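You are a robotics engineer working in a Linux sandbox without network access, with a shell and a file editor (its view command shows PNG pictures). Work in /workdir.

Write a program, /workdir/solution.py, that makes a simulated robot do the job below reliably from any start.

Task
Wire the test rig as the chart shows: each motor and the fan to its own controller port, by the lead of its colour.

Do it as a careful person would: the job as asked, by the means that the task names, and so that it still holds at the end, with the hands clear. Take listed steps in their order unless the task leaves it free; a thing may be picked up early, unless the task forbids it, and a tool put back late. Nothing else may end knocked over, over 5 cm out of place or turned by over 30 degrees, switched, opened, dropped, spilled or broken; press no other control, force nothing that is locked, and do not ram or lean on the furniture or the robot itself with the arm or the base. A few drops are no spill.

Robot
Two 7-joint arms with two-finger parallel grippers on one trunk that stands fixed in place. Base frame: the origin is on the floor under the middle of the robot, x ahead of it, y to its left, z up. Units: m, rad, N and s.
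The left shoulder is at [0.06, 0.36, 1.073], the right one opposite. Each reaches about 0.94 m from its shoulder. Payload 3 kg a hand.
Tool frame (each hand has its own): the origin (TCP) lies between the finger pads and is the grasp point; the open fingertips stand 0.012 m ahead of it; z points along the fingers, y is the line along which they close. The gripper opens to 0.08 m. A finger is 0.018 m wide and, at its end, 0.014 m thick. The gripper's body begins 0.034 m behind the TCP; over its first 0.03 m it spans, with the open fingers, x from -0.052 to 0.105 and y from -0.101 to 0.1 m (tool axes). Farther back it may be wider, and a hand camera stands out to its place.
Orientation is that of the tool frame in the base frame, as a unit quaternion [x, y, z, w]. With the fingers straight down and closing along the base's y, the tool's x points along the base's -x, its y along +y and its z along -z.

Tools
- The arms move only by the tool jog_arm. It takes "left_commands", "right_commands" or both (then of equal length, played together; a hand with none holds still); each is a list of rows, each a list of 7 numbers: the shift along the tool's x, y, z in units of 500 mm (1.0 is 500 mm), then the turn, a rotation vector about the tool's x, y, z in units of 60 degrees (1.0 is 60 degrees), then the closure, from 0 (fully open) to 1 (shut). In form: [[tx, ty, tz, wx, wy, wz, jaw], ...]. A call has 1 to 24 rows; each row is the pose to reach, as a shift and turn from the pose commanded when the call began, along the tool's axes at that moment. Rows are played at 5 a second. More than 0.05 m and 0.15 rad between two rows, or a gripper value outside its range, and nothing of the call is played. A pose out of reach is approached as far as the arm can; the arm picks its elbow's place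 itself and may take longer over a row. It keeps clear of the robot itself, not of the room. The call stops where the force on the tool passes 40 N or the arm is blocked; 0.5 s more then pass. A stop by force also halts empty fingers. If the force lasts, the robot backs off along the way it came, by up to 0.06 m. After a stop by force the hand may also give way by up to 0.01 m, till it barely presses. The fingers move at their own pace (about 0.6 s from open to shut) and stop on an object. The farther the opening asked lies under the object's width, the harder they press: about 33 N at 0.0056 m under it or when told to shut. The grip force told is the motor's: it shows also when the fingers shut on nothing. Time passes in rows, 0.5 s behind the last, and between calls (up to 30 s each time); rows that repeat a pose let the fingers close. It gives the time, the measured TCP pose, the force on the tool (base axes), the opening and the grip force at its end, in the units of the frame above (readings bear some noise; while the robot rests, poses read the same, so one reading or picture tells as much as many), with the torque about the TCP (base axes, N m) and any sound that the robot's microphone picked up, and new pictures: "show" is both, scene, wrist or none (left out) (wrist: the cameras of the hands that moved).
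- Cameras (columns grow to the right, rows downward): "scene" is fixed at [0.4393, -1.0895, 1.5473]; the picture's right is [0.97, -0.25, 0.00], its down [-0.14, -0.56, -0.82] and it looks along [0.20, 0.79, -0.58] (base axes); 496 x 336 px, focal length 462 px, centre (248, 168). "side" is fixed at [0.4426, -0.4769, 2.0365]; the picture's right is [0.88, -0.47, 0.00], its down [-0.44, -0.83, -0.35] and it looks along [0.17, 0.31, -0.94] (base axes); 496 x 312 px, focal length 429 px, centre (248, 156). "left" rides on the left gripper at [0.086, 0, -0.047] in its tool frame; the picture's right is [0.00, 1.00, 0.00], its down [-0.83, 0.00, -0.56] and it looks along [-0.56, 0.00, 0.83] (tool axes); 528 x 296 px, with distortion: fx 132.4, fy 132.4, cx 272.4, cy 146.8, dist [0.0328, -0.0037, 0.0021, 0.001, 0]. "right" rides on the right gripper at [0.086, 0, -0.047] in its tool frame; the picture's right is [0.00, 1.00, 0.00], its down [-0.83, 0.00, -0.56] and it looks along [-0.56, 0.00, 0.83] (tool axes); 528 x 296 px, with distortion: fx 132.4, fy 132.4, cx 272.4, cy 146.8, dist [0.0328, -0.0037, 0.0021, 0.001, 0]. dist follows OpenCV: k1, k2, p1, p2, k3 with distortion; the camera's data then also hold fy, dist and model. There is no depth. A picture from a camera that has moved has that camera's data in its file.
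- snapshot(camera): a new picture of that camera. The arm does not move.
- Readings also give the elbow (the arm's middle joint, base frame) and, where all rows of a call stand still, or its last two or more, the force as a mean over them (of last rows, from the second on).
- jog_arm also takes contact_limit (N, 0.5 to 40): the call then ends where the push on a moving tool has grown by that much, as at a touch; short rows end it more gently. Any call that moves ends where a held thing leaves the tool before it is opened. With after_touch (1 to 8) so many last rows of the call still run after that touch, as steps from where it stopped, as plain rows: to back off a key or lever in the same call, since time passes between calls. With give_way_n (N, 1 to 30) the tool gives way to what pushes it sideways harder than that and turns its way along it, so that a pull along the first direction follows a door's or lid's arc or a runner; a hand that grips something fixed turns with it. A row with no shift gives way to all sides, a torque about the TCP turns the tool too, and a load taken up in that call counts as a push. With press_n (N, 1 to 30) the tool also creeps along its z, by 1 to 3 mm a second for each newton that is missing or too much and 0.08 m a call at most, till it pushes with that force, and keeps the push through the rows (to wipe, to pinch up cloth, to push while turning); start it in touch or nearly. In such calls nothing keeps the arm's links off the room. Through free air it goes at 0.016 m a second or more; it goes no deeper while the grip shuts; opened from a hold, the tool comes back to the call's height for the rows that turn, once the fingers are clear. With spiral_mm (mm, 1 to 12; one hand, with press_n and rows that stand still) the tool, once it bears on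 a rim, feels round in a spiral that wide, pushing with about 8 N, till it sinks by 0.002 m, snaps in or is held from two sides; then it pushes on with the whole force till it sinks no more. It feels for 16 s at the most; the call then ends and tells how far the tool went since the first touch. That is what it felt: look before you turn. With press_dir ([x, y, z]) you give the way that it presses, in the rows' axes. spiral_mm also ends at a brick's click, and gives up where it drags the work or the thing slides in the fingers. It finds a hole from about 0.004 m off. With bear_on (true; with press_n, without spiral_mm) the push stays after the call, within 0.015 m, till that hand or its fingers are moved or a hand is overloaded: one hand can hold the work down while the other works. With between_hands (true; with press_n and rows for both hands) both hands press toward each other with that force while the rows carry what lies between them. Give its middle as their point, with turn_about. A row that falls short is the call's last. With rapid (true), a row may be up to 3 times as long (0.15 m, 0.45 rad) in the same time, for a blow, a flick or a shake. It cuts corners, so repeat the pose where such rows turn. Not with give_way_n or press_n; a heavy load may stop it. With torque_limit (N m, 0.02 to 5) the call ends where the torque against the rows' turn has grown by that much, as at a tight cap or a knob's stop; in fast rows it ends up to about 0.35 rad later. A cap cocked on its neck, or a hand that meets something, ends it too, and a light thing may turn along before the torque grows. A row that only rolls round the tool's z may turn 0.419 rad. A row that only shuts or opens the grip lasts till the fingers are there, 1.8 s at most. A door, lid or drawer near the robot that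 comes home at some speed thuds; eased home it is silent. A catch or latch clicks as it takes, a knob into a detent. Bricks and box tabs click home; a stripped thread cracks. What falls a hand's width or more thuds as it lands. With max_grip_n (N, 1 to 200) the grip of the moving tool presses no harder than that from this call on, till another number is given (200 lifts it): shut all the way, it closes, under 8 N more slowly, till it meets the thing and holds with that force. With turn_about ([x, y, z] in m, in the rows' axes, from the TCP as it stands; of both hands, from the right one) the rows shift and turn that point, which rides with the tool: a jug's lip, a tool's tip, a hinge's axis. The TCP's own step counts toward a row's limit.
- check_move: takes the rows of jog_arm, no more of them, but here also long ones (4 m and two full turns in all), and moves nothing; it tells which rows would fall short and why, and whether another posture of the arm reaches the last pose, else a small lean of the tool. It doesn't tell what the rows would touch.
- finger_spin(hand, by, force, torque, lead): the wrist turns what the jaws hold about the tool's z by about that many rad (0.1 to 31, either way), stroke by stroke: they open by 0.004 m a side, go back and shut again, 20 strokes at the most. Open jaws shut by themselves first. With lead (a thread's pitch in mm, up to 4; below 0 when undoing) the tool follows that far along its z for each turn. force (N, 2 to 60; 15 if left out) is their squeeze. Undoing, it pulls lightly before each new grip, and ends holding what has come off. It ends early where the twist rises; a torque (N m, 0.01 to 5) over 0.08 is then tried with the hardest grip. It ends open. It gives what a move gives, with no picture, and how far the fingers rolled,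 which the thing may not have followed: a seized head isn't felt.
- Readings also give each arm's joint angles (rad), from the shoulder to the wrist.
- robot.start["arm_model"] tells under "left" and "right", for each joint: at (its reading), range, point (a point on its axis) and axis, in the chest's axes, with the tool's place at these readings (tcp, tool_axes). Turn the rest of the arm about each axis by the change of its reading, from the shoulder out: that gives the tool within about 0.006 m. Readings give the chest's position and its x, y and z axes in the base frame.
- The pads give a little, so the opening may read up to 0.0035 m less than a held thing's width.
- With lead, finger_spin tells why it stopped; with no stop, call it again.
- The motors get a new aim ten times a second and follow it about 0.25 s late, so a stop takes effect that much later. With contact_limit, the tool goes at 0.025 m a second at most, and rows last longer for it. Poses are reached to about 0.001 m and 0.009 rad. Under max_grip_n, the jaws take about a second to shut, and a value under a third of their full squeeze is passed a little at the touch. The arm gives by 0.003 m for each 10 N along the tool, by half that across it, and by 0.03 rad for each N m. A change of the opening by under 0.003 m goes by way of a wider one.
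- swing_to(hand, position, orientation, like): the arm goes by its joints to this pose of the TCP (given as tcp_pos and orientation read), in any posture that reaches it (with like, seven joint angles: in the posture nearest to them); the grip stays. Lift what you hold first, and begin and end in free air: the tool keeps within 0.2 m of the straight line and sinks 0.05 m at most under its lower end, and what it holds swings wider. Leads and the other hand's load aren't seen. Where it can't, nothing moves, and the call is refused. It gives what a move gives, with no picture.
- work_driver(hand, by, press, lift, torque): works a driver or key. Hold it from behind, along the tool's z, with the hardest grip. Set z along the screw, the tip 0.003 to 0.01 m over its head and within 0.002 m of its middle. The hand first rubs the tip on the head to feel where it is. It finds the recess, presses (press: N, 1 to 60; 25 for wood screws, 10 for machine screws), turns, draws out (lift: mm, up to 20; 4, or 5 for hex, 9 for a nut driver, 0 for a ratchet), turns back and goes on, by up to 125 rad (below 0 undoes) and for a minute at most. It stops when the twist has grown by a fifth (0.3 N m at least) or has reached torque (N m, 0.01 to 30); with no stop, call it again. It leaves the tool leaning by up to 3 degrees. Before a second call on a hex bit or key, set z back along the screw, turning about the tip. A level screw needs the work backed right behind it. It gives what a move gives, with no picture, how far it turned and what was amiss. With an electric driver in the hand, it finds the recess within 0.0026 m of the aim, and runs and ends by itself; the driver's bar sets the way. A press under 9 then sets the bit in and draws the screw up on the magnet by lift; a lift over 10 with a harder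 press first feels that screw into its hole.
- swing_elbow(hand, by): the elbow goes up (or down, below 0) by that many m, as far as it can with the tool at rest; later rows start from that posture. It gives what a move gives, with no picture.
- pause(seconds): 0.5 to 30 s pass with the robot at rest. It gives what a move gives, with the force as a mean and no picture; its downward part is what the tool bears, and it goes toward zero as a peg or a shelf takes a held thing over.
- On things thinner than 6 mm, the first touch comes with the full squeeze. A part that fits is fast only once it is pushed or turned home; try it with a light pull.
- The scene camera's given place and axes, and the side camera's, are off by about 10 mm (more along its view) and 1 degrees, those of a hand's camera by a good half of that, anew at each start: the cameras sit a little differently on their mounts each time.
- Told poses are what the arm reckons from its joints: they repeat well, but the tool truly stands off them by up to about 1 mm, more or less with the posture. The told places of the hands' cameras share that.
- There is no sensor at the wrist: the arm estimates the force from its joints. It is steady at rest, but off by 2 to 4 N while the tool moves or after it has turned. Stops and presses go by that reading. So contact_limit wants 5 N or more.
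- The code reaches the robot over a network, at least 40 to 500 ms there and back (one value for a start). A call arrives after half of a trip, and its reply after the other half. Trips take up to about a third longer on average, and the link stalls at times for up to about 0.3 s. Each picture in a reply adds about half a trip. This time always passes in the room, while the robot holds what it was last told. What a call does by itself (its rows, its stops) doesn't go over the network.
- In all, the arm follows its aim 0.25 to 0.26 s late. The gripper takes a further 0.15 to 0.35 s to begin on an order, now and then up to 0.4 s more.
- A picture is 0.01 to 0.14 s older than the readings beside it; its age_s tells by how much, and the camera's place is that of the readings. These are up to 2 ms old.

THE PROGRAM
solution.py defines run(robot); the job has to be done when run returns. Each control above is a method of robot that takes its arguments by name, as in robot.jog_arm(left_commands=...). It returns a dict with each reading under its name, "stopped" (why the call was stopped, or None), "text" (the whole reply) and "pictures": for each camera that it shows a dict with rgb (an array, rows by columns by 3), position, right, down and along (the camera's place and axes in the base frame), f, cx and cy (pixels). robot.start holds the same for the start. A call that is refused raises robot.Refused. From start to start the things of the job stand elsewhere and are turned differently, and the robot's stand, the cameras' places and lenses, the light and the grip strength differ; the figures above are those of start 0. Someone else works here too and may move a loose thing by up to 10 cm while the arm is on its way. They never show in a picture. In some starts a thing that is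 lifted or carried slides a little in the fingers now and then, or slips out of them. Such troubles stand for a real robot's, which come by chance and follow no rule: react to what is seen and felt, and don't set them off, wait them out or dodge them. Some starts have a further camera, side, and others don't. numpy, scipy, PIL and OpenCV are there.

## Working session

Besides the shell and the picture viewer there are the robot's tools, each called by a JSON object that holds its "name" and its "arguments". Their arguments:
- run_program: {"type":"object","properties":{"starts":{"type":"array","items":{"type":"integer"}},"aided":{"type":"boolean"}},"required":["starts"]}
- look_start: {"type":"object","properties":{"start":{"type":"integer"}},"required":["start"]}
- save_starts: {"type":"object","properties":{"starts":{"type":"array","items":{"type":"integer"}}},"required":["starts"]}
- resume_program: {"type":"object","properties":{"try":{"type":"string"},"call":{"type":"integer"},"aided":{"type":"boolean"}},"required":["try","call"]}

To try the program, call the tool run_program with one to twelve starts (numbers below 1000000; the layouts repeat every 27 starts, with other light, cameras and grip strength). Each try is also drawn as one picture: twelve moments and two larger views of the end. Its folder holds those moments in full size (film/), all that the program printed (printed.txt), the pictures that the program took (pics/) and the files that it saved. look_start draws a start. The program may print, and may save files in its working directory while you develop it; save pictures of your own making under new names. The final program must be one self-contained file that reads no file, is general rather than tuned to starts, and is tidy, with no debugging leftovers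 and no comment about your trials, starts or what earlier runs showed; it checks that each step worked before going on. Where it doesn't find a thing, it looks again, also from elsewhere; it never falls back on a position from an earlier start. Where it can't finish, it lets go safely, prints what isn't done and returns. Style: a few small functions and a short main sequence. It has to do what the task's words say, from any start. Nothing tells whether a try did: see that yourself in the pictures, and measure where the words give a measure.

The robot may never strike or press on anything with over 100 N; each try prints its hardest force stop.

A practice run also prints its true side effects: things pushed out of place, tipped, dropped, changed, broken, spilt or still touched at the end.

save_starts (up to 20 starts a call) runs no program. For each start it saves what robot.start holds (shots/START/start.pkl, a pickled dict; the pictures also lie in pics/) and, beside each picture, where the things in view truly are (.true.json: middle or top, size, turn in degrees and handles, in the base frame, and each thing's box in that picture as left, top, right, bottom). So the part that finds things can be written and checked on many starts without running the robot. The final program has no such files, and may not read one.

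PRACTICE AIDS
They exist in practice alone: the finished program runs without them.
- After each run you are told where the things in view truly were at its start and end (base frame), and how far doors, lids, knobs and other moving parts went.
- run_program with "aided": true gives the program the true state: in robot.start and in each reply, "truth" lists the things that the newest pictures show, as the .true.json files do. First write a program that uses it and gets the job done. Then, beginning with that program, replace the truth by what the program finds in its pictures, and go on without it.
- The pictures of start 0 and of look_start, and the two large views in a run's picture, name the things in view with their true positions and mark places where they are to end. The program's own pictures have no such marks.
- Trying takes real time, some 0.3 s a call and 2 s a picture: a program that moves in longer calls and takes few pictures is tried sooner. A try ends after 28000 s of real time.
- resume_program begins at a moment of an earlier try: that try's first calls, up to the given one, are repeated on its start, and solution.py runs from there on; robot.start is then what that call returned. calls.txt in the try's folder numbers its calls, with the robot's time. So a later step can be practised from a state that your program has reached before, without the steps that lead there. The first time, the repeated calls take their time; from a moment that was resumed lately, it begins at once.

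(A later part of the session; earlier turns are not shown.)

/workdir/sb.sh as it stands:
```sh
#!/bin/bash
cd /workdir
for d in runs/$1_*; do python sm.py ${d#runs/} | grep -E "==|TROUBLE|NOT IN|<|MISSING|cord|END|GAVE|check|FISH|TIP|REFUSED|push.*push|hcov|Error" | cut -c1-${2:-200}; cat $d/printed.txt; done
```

View /workdir/v/a.png

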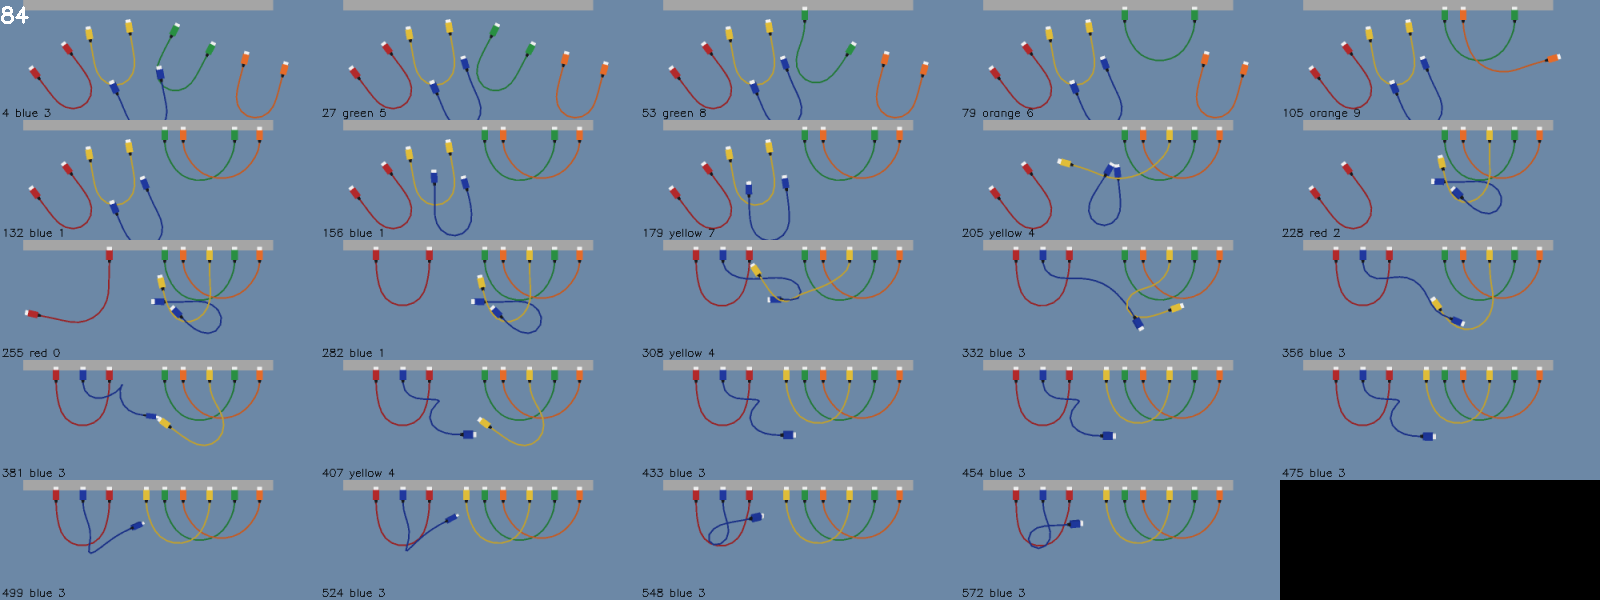

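{"name": "run_program", "arguments": {"starts": [111,124,132,133,115,116,119,122,123,131,134,109]}}

```text
start 111: the program ran to its end; ended at 857 s after 496 calls; force stops 0; side effects: none; picture: runs/019_start111/film.png
truly, at the start (base frame, m): red lead middle [0.64, 0.344, 0.743]; red plug middle [0.712, 0.42, 0.746], turned -72.0 degrees; red plug middle [0.743, 0.325, 0.746], turned -72.0 degrees; blue lead middle [0.552, 0.081, 0.742]; blue plug middle [0.638, 0.14, 0.746], turned -84.0 degrees; blue plug middle [0.648, 0.041, 0.746], turned -84.0 degrees; yellow lead middle [0.681, 0.11, 0.743]; yellow plug middle [0.749, 0.18, 0.746], turned -79.0 degrees; yellow plug middle [0.767, 0.082, 0.746], turned -79.0 degrees; green lead middle [0.63, 0.003, 0.745]; green plug middle [0.728, 0.026, 0.746], turned -104.0 degrees; green plug middle [0.704, -0.071, 0.746], turned -104.0 degrees; orange lead middle [0.547, -0.162, 0.742]; orange plug middle [0.626, -0.094, 0.746], turned -78.0 degrees; orange plug middle [0.647, -0.192, 0.746], turned -78.0 degrees
truly, at the end (base frame, m): red lead middle [0.695, 0.24, 0.757]; red plug middle [0.782, 0.31, 0.771], turned -90.0 degrees; red plug middle [0.782, 0.171, 0.77], turned -90.0 degrees; blue lead middle [0.693, 0.181, 0.756]; blue plug middle [0.782, 0.24, 0.77], turned -90.0 degrees; blue plug middle [0.782, 0.123, 0.77], turned -90.0 degrees; yellow lead middle [0.706, -0.01, 0.762]; yellow plug middle [0.782, 0.075, 0.771], turned -90.0 degrees; yellow plug middle [0.783, -0.09, 0.77], turned -90.0 degrees; green lead middle [0.702, -0.061, 0.756]; green plug middle [0.782, 0.027, 0.77], turned -90.0 degrees; green plug middle [0.782, -0.155, 0.77], turned -90.0 degrees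; orange lead middle [0.703, -0.12, 0.758]; orange plug middle [0.782, -0.021, 0.77], turned -90.0 degrees; orange plug middle [0.782, -0.22, 0.77], turned -90.0 degrees

start 124: the program ran to its end; ended at 908 s after 469 calls; force stops 0; side effects: none; picture: runs/019_start124/film.png
truly, at the start (base frame, m): red lead middle [0.641, 0.262, 0.743]; red plug middle [0.718, 0.333, 0.746], turned -76.0 degrees; red plug middle [0.742, 0.236, 0.746], turned -76.0 degrees; blue lead middle [0.576, 0.043, 0.743]; blue plug middle [0.677, 0.065, 0.747], turned -108.0 degrees; blue plug middle [0.65, -0.033, 0.746], turned -108.0 degrees; yellow lead middle [0.67, 0.044, 0.743]; yellow plug middle [0.772, 0.065, 0.746], turned -107.0 degrees; yellow plug middle [0.743, -0.031, 0.746], turned -107.0 degrees; green lead middle [0.609, -0.157, 0.743]; green plug middle [0.714, -0.152, 0.746], turned -116.0 degrees; green plug middle [0.67, -0.242, 0.746], turned -116.0 degrees; orange lead middle [0.56, -0.382, 0.743]; orange plug middle [0.63, -0.305, 0.746], turned -71.0 degrees; orange plug middle [0.663, -0.399, 0.746], turned -71.0 degrees
truly, at the end (base frame, m): red lead middle [0.695, 0.14, 0.758]; red plug middle [0.782, 0.21, 0.77], turned -90.0 degrees; red plug middle [0.783, 0.071, 0.77], turned -90.0 degrees; blue lead middle [0.693, 0.081, 0.756]; blue plug middle [0.783, 0.14, 0.77], turned -90.0 degrees; blue plug middle [0.782, 0.023, 0.771], turned -90.0 degrees; yellow lead middle [0.697, -0.107, 0.758]; yellow plug middle [0.782, -0.025, 0.77], turned -90.0 degrees; yellow plug middle [0.782, -0.19, 0.77], turned -90.0 degrees; green lead middle [0.701, -0.164, 0.755]; green plug middle [0.782, -0.073, 0.77], turned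 -90.0 degrees; green plug middle [0.782, -0.255, 0.77], turned -90.0 degrees; orange lead middle [0.703, -0.22, 0.757]; orange plug middle [0.782, -0.121, 0.77], turned -90.0 degrees; orange plug middle [0.782, -0.32, 0.769], turned -90.0 degrees

start 132: the program ran to its end; ended at 790 s after 491 calls; force stops 0; side effects: none; picture: runs/019_start132/film.png
truly, at the start (base frame, m): red lead middle [0.66, 0.254, 0.743]; red plug middle [0.728, 0.332, 0.746], turned -70.0 degrees; red plug middle [0.763, 0.238, 0.746], turned -70.0 degrees; blue lead middle [0.588, 0.022, 0.744]; blue plug middle [0.691, 0.041, 0.747], turned -108.0 degrees; blue plug middle [0.659, -0.055, 0.746], turned -109.0 degrees; yellow lead middle [0.654, 0.044, 0.743]; yellow plug middle [0.734, 0.11, 0.746], turned -80.0 degrees; yellow plug middle [0.752, 0.011, 0.746], turned -80.0 degrees; green lead middle [0.654, -0.174, 0.743]; green plug middle [0.739, -0.114, 0.746], turned -84.0 degrees; green plug middle [0.75, -0.214, 0.746], turned -84.0 degrees; orange lead middle [0.563, -0.3, 0.743]; orange plug middle [0.663, -0.27, 0.746], turned -102.0 degrees; orange plug middle [0.643, -0.368, 0.746], turned -101.0 degrees
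truly, at the end (base frame, m): red lead middle [0.695, 0.141, 0.758]; red plug middle [0.782, 0.21, 0.771], turned -90.0 degrees; red plug middle [0.782, 0.071, 0.77], turned -90.0 degrees; blue lead middle [0.693, 0.081, 0.755]; blue plug middle [0.782, 0.14, 0.77], turned -89.0 degrees; blue plug middle [0.782, 0.023, 0.77], turned -90.0 degrees; yellow lead middle [0.697, -0.107, 0.757]; yellow plug middle [0.782, -0.025, 0.77], turned -90.0 degrees; yellow plug middle [0.782, -0.19, 0.77], turned -90.0 degrees; green lead middle [0.701, -0.163, 0.755]; green plug middle [0.782, -0.073, 0.77], turned -90.0 degrees; green plug middle [0.782, -0.255, 0.77], turned -90.0 degrees; orange lead middle [0.703, -0.22, 0.758]; orange plug middle [0.782, -0.121, 0.77], turned -89.0 degrees; orange plug middle [0.782, -0.32, 0.77], turned -90.0 degrees

start 133: the program ran to its end; ended at 798 s after 495 calls; force stops 0; side effects: none; picture: runs/019_start133/film.png
truly, at the start (base frame, m): red lead middle [0.635, 0.235, 0.743]; red plug middle [0.729, 0.279, 0.746], turned -93.0 degrees; red plug middle [0.724, 0.179, 0.746], turned -93.0 degrees; blue lead middle [0.585, -0.032, 0.744]; blue plug middle [0.679, 0.016, 0.747], turned -91.0 degrees; blue plug middle [0.675, -0.085, 0.746], turned -92.0 degrees; yellow lead middle [0.672, 0.04, 0.743]; yellow plug middle [0.772, 0.068, 0.746], turned -103.0 degrees; yellow plug middle [0.75, -0.03, 0.746], turned -103.0 degrees; green lead middle [0.588, -0.221, 0.743]; green plug middle [0.687, -0.187, 0.746], turned -99.0 degrees; green plug middle [0.671, -0.285, 0.746], turned -99.0 degrees; orange lead middle [0.709, -0.451, 0.743]; orange plug middle [0.753, -0.357, 0.746], turned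 -54.0 degrees; orange plug middle [0.812, -0.437, 0.746], turned -54.0 degrees
truly, at the end (base frame, m): red lead middle [0.695, 0.09, 0.756]; red plug middle [0.782, 0.16, 0.77], turned -90.0 degrees; red plug middle [0.782, 0.021, 0.77], turned -91.0 degrees; blue lead middle [0.693, 0.031, 0.757]; blue plug middle [0.782, 0.09, 0.77], turned -90.0 degrees; blue plug middle [0.782, -0.027, 0.77], turned -90.0 degrees; yellow lead middle [0.697, -0.157, 0.759]; yellow plug middle [0.782, -0.075, 0.77], turned -90.0 degrees; yellow plug middle [0.782, -0.24, 0.77], turned -90.0 degrees; green lead middle [0.701, -0.214, 0.755]; green plug middle [0.782, -0.123, 0.77], turned -90.0 degrees; green plug middle [0.783, -0.305, 0.77], turned -90.0 degrees; orange lead middle [0.703, -0.27, 0.759]; orange plug middle [0.782, -0.171, 0.77], turned -90.0 degrees; orange plug middle [0.782, -0.37, 0.771], turned -90.0 degrees

start 115: the program ran to its end; ended at 870 s after 504 calls; force stops 0; side effects: none; picture: runs/019_start115/film.png
truly, at the start (base frame, m): red lead middle [0.663, 0.248, 0.743]; red plug middle [0.767, 0.261, 0.746], turned -112.0 degrees; red plug middle [0.73, 0.168, 0.746], turned -112.0 degrees; blue lead middle [0.597, 0.03, 0.744]; blue plug middle [0.676, 0.097, 0.746], turned -79.0 degrees; blue plug middle [0.697, -0.001, 0.747], turned -79.0 degrees; yellow lead middle [0.675, 0.001, 0.743]; yellow plug middle [0.773, 0.038, 0.746], turned -98.0 degrees; yellow plug middle [0.759, -0.062, 0.746], turned -98.0 degrees; green lead middle [0.635, -0.147, 0.743]; green plug middle [0.739, -0.14, 0.746], turned -115.0 degrees; green plug middle [0.697, -0.231, 0.746], turned -115.0 degrees; orange lead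 middle [0.633, -0.378, 0.743]; orange plug middle [0.726, -0.331, 0.746], turned -92.0 degrees; orange plug middle [0.723, -0.431, 0.746], turned -92.0 degrees
truly, at the end (base frame, m): red lead middle [0.695, 0.09, 0.758]; red plug middle [0.782, 0.159, 0.77], turned -90.0 degrees; red plug middle [0.782, 0.02, 0.77], turned -90.0 degrees; blue lead middle [0.693, 0.032, 0.754]; blue plug middle [0.782, 0.09, 0.77], turned -90.0 degrees; blue plug middle [0.782, -0.027, 0.769], turned -90.0 degrees; yellow lead middle [0.697, -0.158, 0.758]; yellow plug middle [0.782, -0.075, 0.77], turned -90.0 degrees; yellow plug middle [0.782, -0.24, 0.77], turned -90.0 degrees; green lead middle [0.7, -0.214, 0.753]; green plug middle [0.782, -0.123, 0.77], turned -90.0 degrees; green plug middle [0.782, -0.305, 0.768], turned -90.0 degrees; orange lead middle [0.703, -0.27, 0.757]; orange plug middle [0.782, -0.171, 0.77], turned -90.0 degrees; orange plug middle [0.782, -0.37, 0.77], turned -90.0 degrees

start 116: the program ran to its end; ended at 990 s after 501 calls; force stops 0; side effects: none; picture: runs/019_start116/film.png
truly, at the start (base frame, m): red lead middle [0.522, 0.119, 0.742]; red plug middle [0.609, 0.177, 0.746], turned -85.0 degrees; red plug middle [0.617, 0.077, 0.746], turned -84.0 degrees; blue lead middle [0.56, 0.049, 0.743]; blue plug middle [0.628, 0.126, 0.746], turned -75.0 degrees; blue plug middle [0.668, 0.012, 0.747], turned -85.0 degrees; yellow lead middle [0.651, -0.002, 0.743]; yellow plug middle [0.714, 0.081, 0.746], turned -68.0 degrees; yellow plug middle [0.755, -0.01, 0.746], turned -65.0 degrees; green lead middle [0.654, -0.189, 0.743]; green plug middle [0.742, -0.132, 0.746], turned -84.0 degrees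; green plug middle [0.748, -0.232, 0.746], turned -87.0 degrees; orange lead middle [0.635, -0.23, 0.744]; orange plug middle [0.731, -0.191, 0.746], turned -96.0 degrees; orange plug middle [0.72, -0.29, 0.746], turned -96.0 degrees
truly, at the end (base frame, m): red lead middle [0.695, 0.14, 0.757]; red plug middle [0.782, 0.21, 0.77], turned -90.0 degrees; red plug middle [0.782, 0.071, 0.771], turned -90.0 degrees; blue lead middle [0.693, 0.081, 0.757]; blue plug middle [0.782, 0.14, 0.77], turned -90.0 degrees; blue plug middle [0.782, 0.023, 0.771], turned -90.0 degrees; yellow lead middle [0.697, -0.108, 0.759]; yellow plug middle [0.782, -0.025, 0.771], turned -90.0 degrees; yellow plug middle [0.782, -0.19, 0.77], turned -90.0 degrees; green lead middle [0.701, -0.164, 0.756]; green plug middle [0.782, -0.073, 0.77], turned -89.0 degrees; green plug middle [0.782, -0.255, 0.77], turned -90.0 degrees; orange lead middle [0.703, -0.22, 0.758]; orange plug middle [0.782, -0.121, 0.77], turned -90.0 degrees; orange plug middle [0.782, -0.32, 0.77], turned -90.0 degrees

start 119: the program ran to its end; ended at 826 s after 469 calls; force stops 0; side effects: none; picture: runs/019_start119/film.png
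truly, at the start (base frame, m): red lead middle [0.548, 0.208, 0.742]; red plug middle [0.605, 0.295, 0.746], turned -62.0 degrees; red plug middle [0.652, 0.207, 0.747], turned -62.0 degrees; blue lead middle [0.523, 0.1, 0.741]; blue plug middle [0.617, 0.145, 0.746], turned -93.0 degrees; blue plug middle [0.612, 0.045, 0.746], turned -93.0 degrees; yellow lead middle [0.673, 0.2, 0.743]; yellow plug middle [0.773, 0.229, 0.746], turned -103.0 degrees; yellow plug middle [0.751, 0.131, 0.746], turned -103.0 degrees; green lead middle [0.564, -0.106, 0.743]; green plug middle [0.631, -0.027, 0.746], turned -69.0 degrees; green plug middle [0.667, -0.12, 0.746], turned -69.0 degrees; orange lead middle [0.583, -0.213, 0.743]; orange plug middle [0.687, -0.21, 0.746], turned -117.0 degrees; orange plug middle [0.642, -0.299, 0.746], turned -117.0 degrees
truly, at the end (base frame, m): red lead middle [0.695, 0.24, 0.758]; red plug middle [0.783, 0.31, 0.77], turned -90.0 degrees; red plug middle [0.783, 0.171, 0.77], turned -90.0 degrees; blue lead middle [0.693, 0.182, 0.756]; blue plug middle [0.783, 0.24, 0.77], turned -90.0 degrees; blue plug middle [0.782, 0.123, 0.77], turned -90.0 degrees; yellow lead middle [0.697, -0.008, 0.759]; yellow plug middle [0.782, 0.075, 0.771], turned -90.0 degrees; yellow plug middle [0.782, -0.09, 0.77], turned -90.0 degrees; green lead middle [0.701, -0.064, 0.755]; green plug middle [0.782, 0.027, 0.77], turned -90.0 degrees; green plug middle [0.782, -0.155, 0.77], turned -90.0 degrees; orange lead middle [0.703, -0.12, 0.758]; orange plug middle [0.782, -0.021, 0.77], turned -90.0 degrees; orange plug middle [0.782, -0.22, 0.77], turned -91.0 degrees

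start 122: the program ran to its end; ended at 937 s after 544 calls; force stops 0; side effects: none; picture: runs/019_start122/film.png
truly, at the start (base frame, m): red lead middle [0.683, 0.281, 0.743]; red plug middle [0.787, 0.276, 0.746], turned -121.0 degrees; red plug middle [0.735, 0.191, 0.746], turned -121.0 degrees; blue lead middle [0.63, -0.019, 0.743]; blue plug middle [0.705, 0.054, 0.746], turned -75.0 degrees; blue plug middle [0.732, -0.043, 0.746], turned -75.0 degrees; yellow lead middle [0.657, -0.038, 0.745]; yellow plug middle [0.751, 0.012, 0.746], turned -96.0 degrees; yellow plug middle [0.741, -0.088, 0.746], turned -96.0 degrees; green lead middle [0.576, -0.142, 0.743]; green plug middle [0.664, -0.086, 0.746], turned -86.0 degrees; green plug middle [0.671, -0.186, 0.746], turned -86.0 degrees; orange lead middle [0.632, -0.337, 0.743]; orange plug middle [0.719, -0.279, 0.746], turned -85.0 degrees; orange plug middle [0.727, -0.379, 0.746], turned -85.0 degrees
truly, at the end (base frame, m): red lead middle [0.695, 0.141, 0.756]; red plug middle [0.783, 0.209, 0.77], turned -90.0 degrees; red plug middle [0.782, 0.071, 0.77], turned -90.0 degrees; blue lead middle [0.693, 0.081, 0.757]; blue plug middle [0.782, 0.14, 0.77], turned -90.0 degrees; blue plug middle [0.782, 0.023, 0.77], turned -90.0 degrees; yellow lead middle [0.7, -0.114, 0.758]; yellow plug middle [0.782, -0.025, 0.77], turned -90.0 degrees; yellow plug middle [0.782, -0.19, 0.77], turned -91.0 degrees; green lead middle [0.7, -0.164, 0.754]; green plug middle [0.782, -0.074, 0.77], turned -89.0 degrees; green plug middle [0.782, -0.255, 0.768], turned -91.0 degrees; orange lead middle [0.704, -0.22, 0.754]; orange plug middle [0.782, -0.121, 0.77], turned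 -90.0 degrees; orange plug middle [0.782, -0.32, 0.77], turned -90.0 degrees

start 123: the program ran to its end; ended at 957 s after 594 calls; force stops 0; side effects: none; picture: runs/019_start123/film.png
truly, at the start (base frame, m): red lead middle [0.569, 0.103, 0.743]; red plug middle [0.654, 0.163, 0.746], turned -83.0 degrees; red plug middle [0.666, 0.064, 0.746], turned -83.0 degrees; blue lead middle [0.663, -0.039, 0.743]; blue plug middle [0.764, -0.013, 0.746], turned -104.0 degrees; blue plug middle [0.74, -0.11, 0.746], turned -104.0 degrees; yellow lead middle [0.611, -0.093, 0.744]; yellow plug middle [0.705, -0.048, 0.746], turned -93.0 degrees; yellow plug middle [0.699, -0.148, 0.746], turned -93.0 degrees; green lead middle [0.586, -0.232, 0.743]; green plug middle [0.689, -0.214, 0.746], turned -109.0 degrees; green plug middle [0.657, -0.309, 0.746], turned -109.0 degrees; orange lead middle [0.683, -0.428, 0.743]; orange plug middle [0.741, -0.341, 0.746], turned -62.0 degrees; orange plug middle [0.788, -0.43, 0.746], turned -62.0 degrees
truly, at the end (base frame, m): red lead middle [0.695, 0.091, 0.755]; red plug middle [0.783, 0.16, 0.77], turned -90.0 degrees; red plug middle [0.782, 0.021, 0.77], turned -90.0 degrees; blue lead middle [0.693, 0.031, 0.757]; blue plug middle [0.783, 0.09, 0.77], turned -90.0 degrees; blue plug middle [0.782, -0.027, 0.77], turned -90.0 degrees; yellow lead middle [0.697, -0.158, 0.757]; yellow plug middle [0.782, -0.075, 0.77], turned -90.0 degrees; yellow plug middle [0.782, -0.241, 0.77], turned -90.0 degrees; green lead middle [0.7, -0.214, 0.756]; green plug middle [0.782, -0.123, 0.77], turned -90.0 degrees; green plug middle [0.782, -0.305, 0.77], turned -90.0 degrees; orange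 lead middle [0.704, -0.27, 0.755]; orange plug middle [0.782, -0.171, 0.77], turned -90.0 degrees; orange plug middle [0.782, -0.37, 0.77], turned -90.0 degrees

start 131: the program ran to its end; ended at 1132 s after 574 calls; force stops 0; side effects: none; picture: runs/019_start131/film.png
truly, at the start (base frame, m): red lead middle [0.657, 0.173, 0.743]; red plug middle [0.73, 0.248, 0.746], turned -72.0 degrees; red plug middle [0.76, 0.153, 0.746], turned -72.0 degrees; blue lead middle [0.567, -0.036, 0.743]; blue plug middle [0.668, -0.01, 0.746], turned -104.0 degrees; blue plug middle [0.643, -0.107, 0.746], turned -104.0 degrees; yellow lead middle [0.664, -0.051, 0.745]; yellow plug middle [0.752, -0.005, 0.746], turned -87.0 degrees; yellow plug middle [0.757, -0.105, 0.746], turned -87.0 degrees; green lead middle [0.597, -0.264, 0.743]; green plug middle [0.68, -0.201, 0.746], turned -82.0 degrees; green plug middle [0.695, -0.3, 0.746], turned -82.0 degrees; orange lead middle [0.669, -0.397, 0.743]; orange plug middle [0.773, -0.403, 0.746], turned -122.0 degrees; orange plug middle [0.72, -0.488, 0.746], turned -122.0 degrees
truly, at the end (base frame, m): red lead middle [0.695, 0.09, 0.756]; red plug middle [0.783, 0.159, 0.77], turned -90.0 degrees; red plug middle [0.782, 0.02, 0.77], turned -90.0 degrees; blue lead middle [0.693, 0.031, 0.757]; blue plug middle [0.782, 0.089, 0.77], turned -90.0 degrees; blue plug middle [0.782, -0.027, 0.77], turned -90.0 degrees; yellow lead middle [0.698, -0.15, 0.759]; yellow plug middle [0.782, -0.075, 0.77], turned -90.0 degrees; yellow plug middle [0.782, -0.24, 0.77], turned -91.0 degrees; green lead middle [0.701, -0.213, 0.756]; green plug middle [0.782, -0.123, 0.771], turned -90.0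 degrees; green plug middle [0.782, -0.305, 0.77], turned -90.0 degrees; orange lead middle [0.703, -0.273, 0.757]; orange plug middle [0.782, -0.171, 0.77], turned -90.0 degrees; orange plug middle [0.782, -0.37, 0.77], turned -90.0 degrees

start 134: the program ran to its end; ended at 865 s after 471 calls; force stops 0; side effects: none; picture: runs/019_start134/film.png
truly, at the start (base frame, m): red lead middle [0.597, 0.261, 0.743]; red plug middle [0.684, 0.319, 0.746], turned -85.0 degrees; red plug middle [0.693, 0.219, 0.746], turned -85.0 degrees; blue lead middle [0.642, 0.043, 0.743]; blue plug middle [0.746, 0.049, 0.746], turned -115.0 degrees; blue plug middle [0.703, -0.041, 0.746], turned -114.0 degrees; yellow lead middle [0.633, -0.052, 0.744]; yellow plug middle [0.719, 0.006, 0.746], turned -87.0 degrees; yellow plug middle [0.728, -0.095, 0.746], turned -85.0 degrees; green lead middle [0.59, -0.166, 0.743]; green plug middle [0.69, -0.139, 0.746], turned -103.0 degrees; green plug middle [0.667, -0.236, 0.746], turned -103.0 degrees; orange lead middle [0.567, -0.313, 0.743]; orange plug middle [0.667, -0.283, 0.746], turned -102.0 degrees; orange plug middle [0.645, -0.381, 0.746], turned -102.0 degrees
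truly, at the end (base frame, m): red lead middle [0.695, 0.14, 0.758]; red plug middle [0.782, 0.209, 0.77], turned -90.0 degrees; red plug middle [0.782, 0.07, 0.77], turned -90.0 degrees; blue lead middle [0.693, 0.081, 0.755]; blue plug middle [0.782, 0.139, 0.77], turned -90.0 degrees; blue plug middle [0.782, 0.022, 0.77], turned -89.0 degrees; yellow lead middle [0.698, -0.11, 0.756]; yellow plug middle [0.782, -0.025, 0.77], turned -90.0 degrees; yellow plug middle [0.782, -0.19, 0.77], turned -90.0 degrees; green lead middle [0.7, -0.164, 0.757]; green plug middle [0.782, -0.074, 0.77], turned -89.0 degrees; green plug middle [0.782, -0.255, 0.77], turned -90.0 degrees; orange lead middle [0.703, -0.225, 0.758]; orange plug middle [0.782, -0.122, 0.771], turned -89.0 degrees; orange plug middle [0.782, -0.321, 0.77], turned -90.0 degrees

start 109: the program ran to its end; ended at 867 s after 474 calls; force stops 0; side effects: none; picture: runs/019_start109/film.png
truly, at the start (base frame, m): red lead middle [0.593, 0.249, 0.743]; red plug middle [0.697, 0.238, 0.746], turned -125.0 degrees; red plug middle [0.64, 0.156, 0.746], turned -124.0 degrees; blue lead middle [0.664, 0.19, 0.755]; blue plug middle [0.756, 0.239, 0.746], turned -94.0 degrees; blue plug middle [0.75, 0.14, 0.746], turned -94.0 degrees; yellow lead middle [0.655, -0.009, 0.743]; yellow plug middle [0.723, 0.071, 0.746], turned -69.0 degrees; yellow plug middle [0.758, -0.023, 0.746], turned -69.0 degrees; green lead middle [0.656, -0.124, 0.743]; green plug middle [0.758, -0.1, 0.746], turned -105.0 degrees; green plug middle [0.731, -0.197, 0.746], turned -105.0 degrees; orange lead middle [0.679, -0.325, 0.743]; orange plug middle [0.772, -0.278, 0.746], turned -92.0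 degrees; orange plug middle [0.769, -0.378, 0.746], turned -92.0 degrees
truly, at the end (base frame, m): red lead middle [0.694, 0.19, 0.76]; red plug middle [0.782, 0.26, 0.77], turned -90.0 degrees; red plug middle [0.782, 0.121, 0.77], turned -90.0 degrees; blue lead middle [0.694, 0.127, 0.76]; blue plug middle [0.782, 0.19, 0.77], turned -90.0 degrees; blue plug middle [0.782, 0.073, 0.77], turned -90.0 degrees; yellow lead middle [0.698, -0.058, 0.756]; yellow plug middle [0.782, 0.025, 0.77], turned -89.0 degrees; yellow plug middle [0.782, -0.14, 0.77], turned -90.0 degrees; green lead middle [0.701, -0.114, 0.755]; green plug middle [0.782, -0.023, 0.77], turned -90.0 degrees; green plug middle [0.783, -0.205, 0.77], turned -90.0 degrees; orange lead middle [0.703, -0.17, 0.76]; orange plug middle [0.782, -0.071, 0.77], turned -90.0 degrees; orange plug middle [0.782, -0.27, 0.77], turned -90.0 degrees
```

```bash
cd /workdir; cp -r src src_v6; ./sb.sh 019
```

```text
== 019_start109
[152] R orange 6: @0.770 -0.278 -2° c1.88 e0.18 k0.00 yaw-2 cord-30 PULL[-12. 0.] STAGE 0.713 -0.235 0 w2.1
[455] R orange 9: check w15.0 END 11 wall 991.3575239181519 cpu 44.30484204
== 019_start111
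[152] L blue 1: ASIDE @0.637 0.140 6° c1.80 e0.64 k0.16 yaw6 cord-30 entry[-4. 35.] STAGE 0.624 0.165 1 w2.6
[177] L blue 3: ASIDE @0.647 0.041 1° c1.23 e0.15 k0.08 yaw1 cord-30 STAGE 0.624 0.041 0 w2.6
[477] R orange 9: check w15.2 END 12 wall 1021.6670258045197 cpu 47.213020582
== 019_start115
[312] L red 0: @0.752 0.223 41° c0.40 e0.40 k0.00 yaw18  w15.3 held(-0.0 -0.0 -0°) <328:the left tool went since the first touch: [0.0038, 0.0003, 0.0006] | row 3: it sank and bears again, or is held 
[472] R green 8: check w15.0 pressed 1.20
[485] R orange 9: check w15.3 END 12 wall 1067.6703255176544 cpu 46.536250016
== 019_start116
[92] R green 5: @0.742 -0.132 6° w15.0 held(-0.0 -0.0 -0°) push 5s(1.4 0.9 0.7) OK MISSING {9}
[337] L blue 1: @0.630 0.124 27° cov0.12 c0.37 e0.25 k0.12 yaw27 entry[-22. -11.]  dz2.3 w14.6 held(-0.0 -0.0 -0°) <353:row 7: touch> push 10s(-7.5 0.8 2.6) OK
[482] R orange 9: check w15.0 END 12 wall 1106.3899433612823 cpu 49.177287886
== 019_start119
[450] R orange 9: check w15.0 END 11 wall 989.6141619682312 cpu 45.617525215
== 019_start122
[73] L red 0: @0.778 0.256 31° c1.99 e0.29 k0.00 yaw31 cord-50 PULL[-13. -8.] STAGE 0.715 0.210 6 w2.7
[356] R green 8: @0.675 -0.187 -36° cov0.18 c2.46 e0.36 k0.40 yaw-41 cord-50 PULL[-31. 24.] STAGE 0.714 -0.228 -7 w2.1
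[525] R orange 9: check w15.2 END 14 wall 1160.1950447559357 cpu 54.948288344
== 019_start123
[302] R blue 3: @0.739 -0.105 -33° c3.93 e1.34 k0.89 yaw-99 cord-170 entry[35. -6.] STAGE 0.714 -0.087 -6 w2.5
[353] R blue 3: @0.739 -0.089 -27° c2.89 e1.01 k0.18 yaw-106 cord-170 entry[19. -6.] STAGE 0.714 -0.012 -5 w2.7 <371:right hand out of reach, approached as far as the arm can: row 3 (row 3: the arm is
[575] R orange 9: check w15.2 END 16 wall 1217.8733665943146 cpu 60.373672693
== 019_start124
[450] R orange 9: check w15.4 END 11 wall 1064.8163299560547 cpu 43.750705766
== 019_start131
[73] R orange 6: @0.772 -0.403 -32° c1.98 e0.28 k0.00 yaw-32 cord-50 PULL[-9. 6.] STAGE 0.714 -0.362 -6 w2.5
[249] L blue 1: @0.668 -0.002 2° c2.21 e0.48 k0.02 yaw-3 cord-64 entry[ 1. 20.] STAGE 0.654 0.013 0 w2.0
[326] R yellow 4: @0.725 -0.024 57° c0.40 e0.40 k0.00 yaw34  w15.1 held(-0.0 -0.0 -0°) push 4s(-1.1 0.6 0.5) OK MISSING {5}
[356] R blue 3: @0.601 -0.120 -82° w15.1 held(-0.0 -0.0 -0°) push 4s(1.2 0.8 0.9) OK MISSING {5}
[386] R green 5: @0.691 -0.207 33° mis0.30 cov0.42 c2.26 e0.48 k0.08 yaw33 cord-64 PULL[-43. -28.] STAGE 0.713 -0.165 6 w2.1
[555] R orange 9: check w15.1 END 15 wall 1282.7325146198273 cpu 57.572996707
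== 019_start132
[472] R orange 9: check w15.0 END 12 wall 928.4391870498657 cpu 46.170351095
== 019_start133
[476] R orange 9: check w15.2 END 12 wall 948.0077569484711 cpu 46.886219258
== 019_start134
[452] R orange 9: check w15.3 END 11 wall 1016.1758351325989 cpu 43.571017486
```

```bash
cd /workdir && ls && python mkfinal.py && wc solution.py && grep -nE "DBG|note|audit|tell\(" solution.py | head
```

```text
MUJOCO_LOG.TXT
X.pkl
__pycache__
a.txt
b.txt
ba0.py
ba1.py
base0.py
bg.sh
boot.pkl
cal.pkl
calA.pkl
calB.pkl
calC.pkl
dbg.py
det0.pkl
det1.pkl
exp1.py
exp2.py
exp3.py
gl.npy
gs.py
hard.txt
hue.pkl
hue3.pkl
init.pkl
j0.pkl
kin.py
lab.pkl
lay.pkl
lg.py
lib.py
m
mf.py
mk.sh
mkboot.py
mkfinal.py
mkinit.py
mkset.py
mock.py
mont.py
mr.py
ms.py
mt.sh
pics
plan_seq.py
pv.py
runs
sb.sh
seatT.pkl
set9.pkl
shots
sm.py
solution.py
src
src_v2
src_v3
src_v3b
src_v4
src_v5
src_v6
start0
surv.pkl
surv2.pkl
t_blue.py
t_c79.py
t_cal.py
t_cal2.py
t_cal3.py
t_crop.py
t_det.py
t_det2.py
t_gl.py
t_h.py
t_hue.py
t_hue2.py
t_hue3.py
t_hue4.py
t_hue5.py
t_ih.py
t_ih2.py
t_kin.py
t_lab.py
t_lab2.py
t_lay.py
t_lay2.py
t_len.py
t_m6.py
t_p125.py
t_plan.py
t_plug0.py
t_plug1.py
t_reach.py
t_rig.py
t_rig2.py
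t_s.py
t_trace.py
t_under.py
t_wb.py
v
unused set()
undefined set()
long lines [] lines 1344
 1344  8055 67060 solution.py
```

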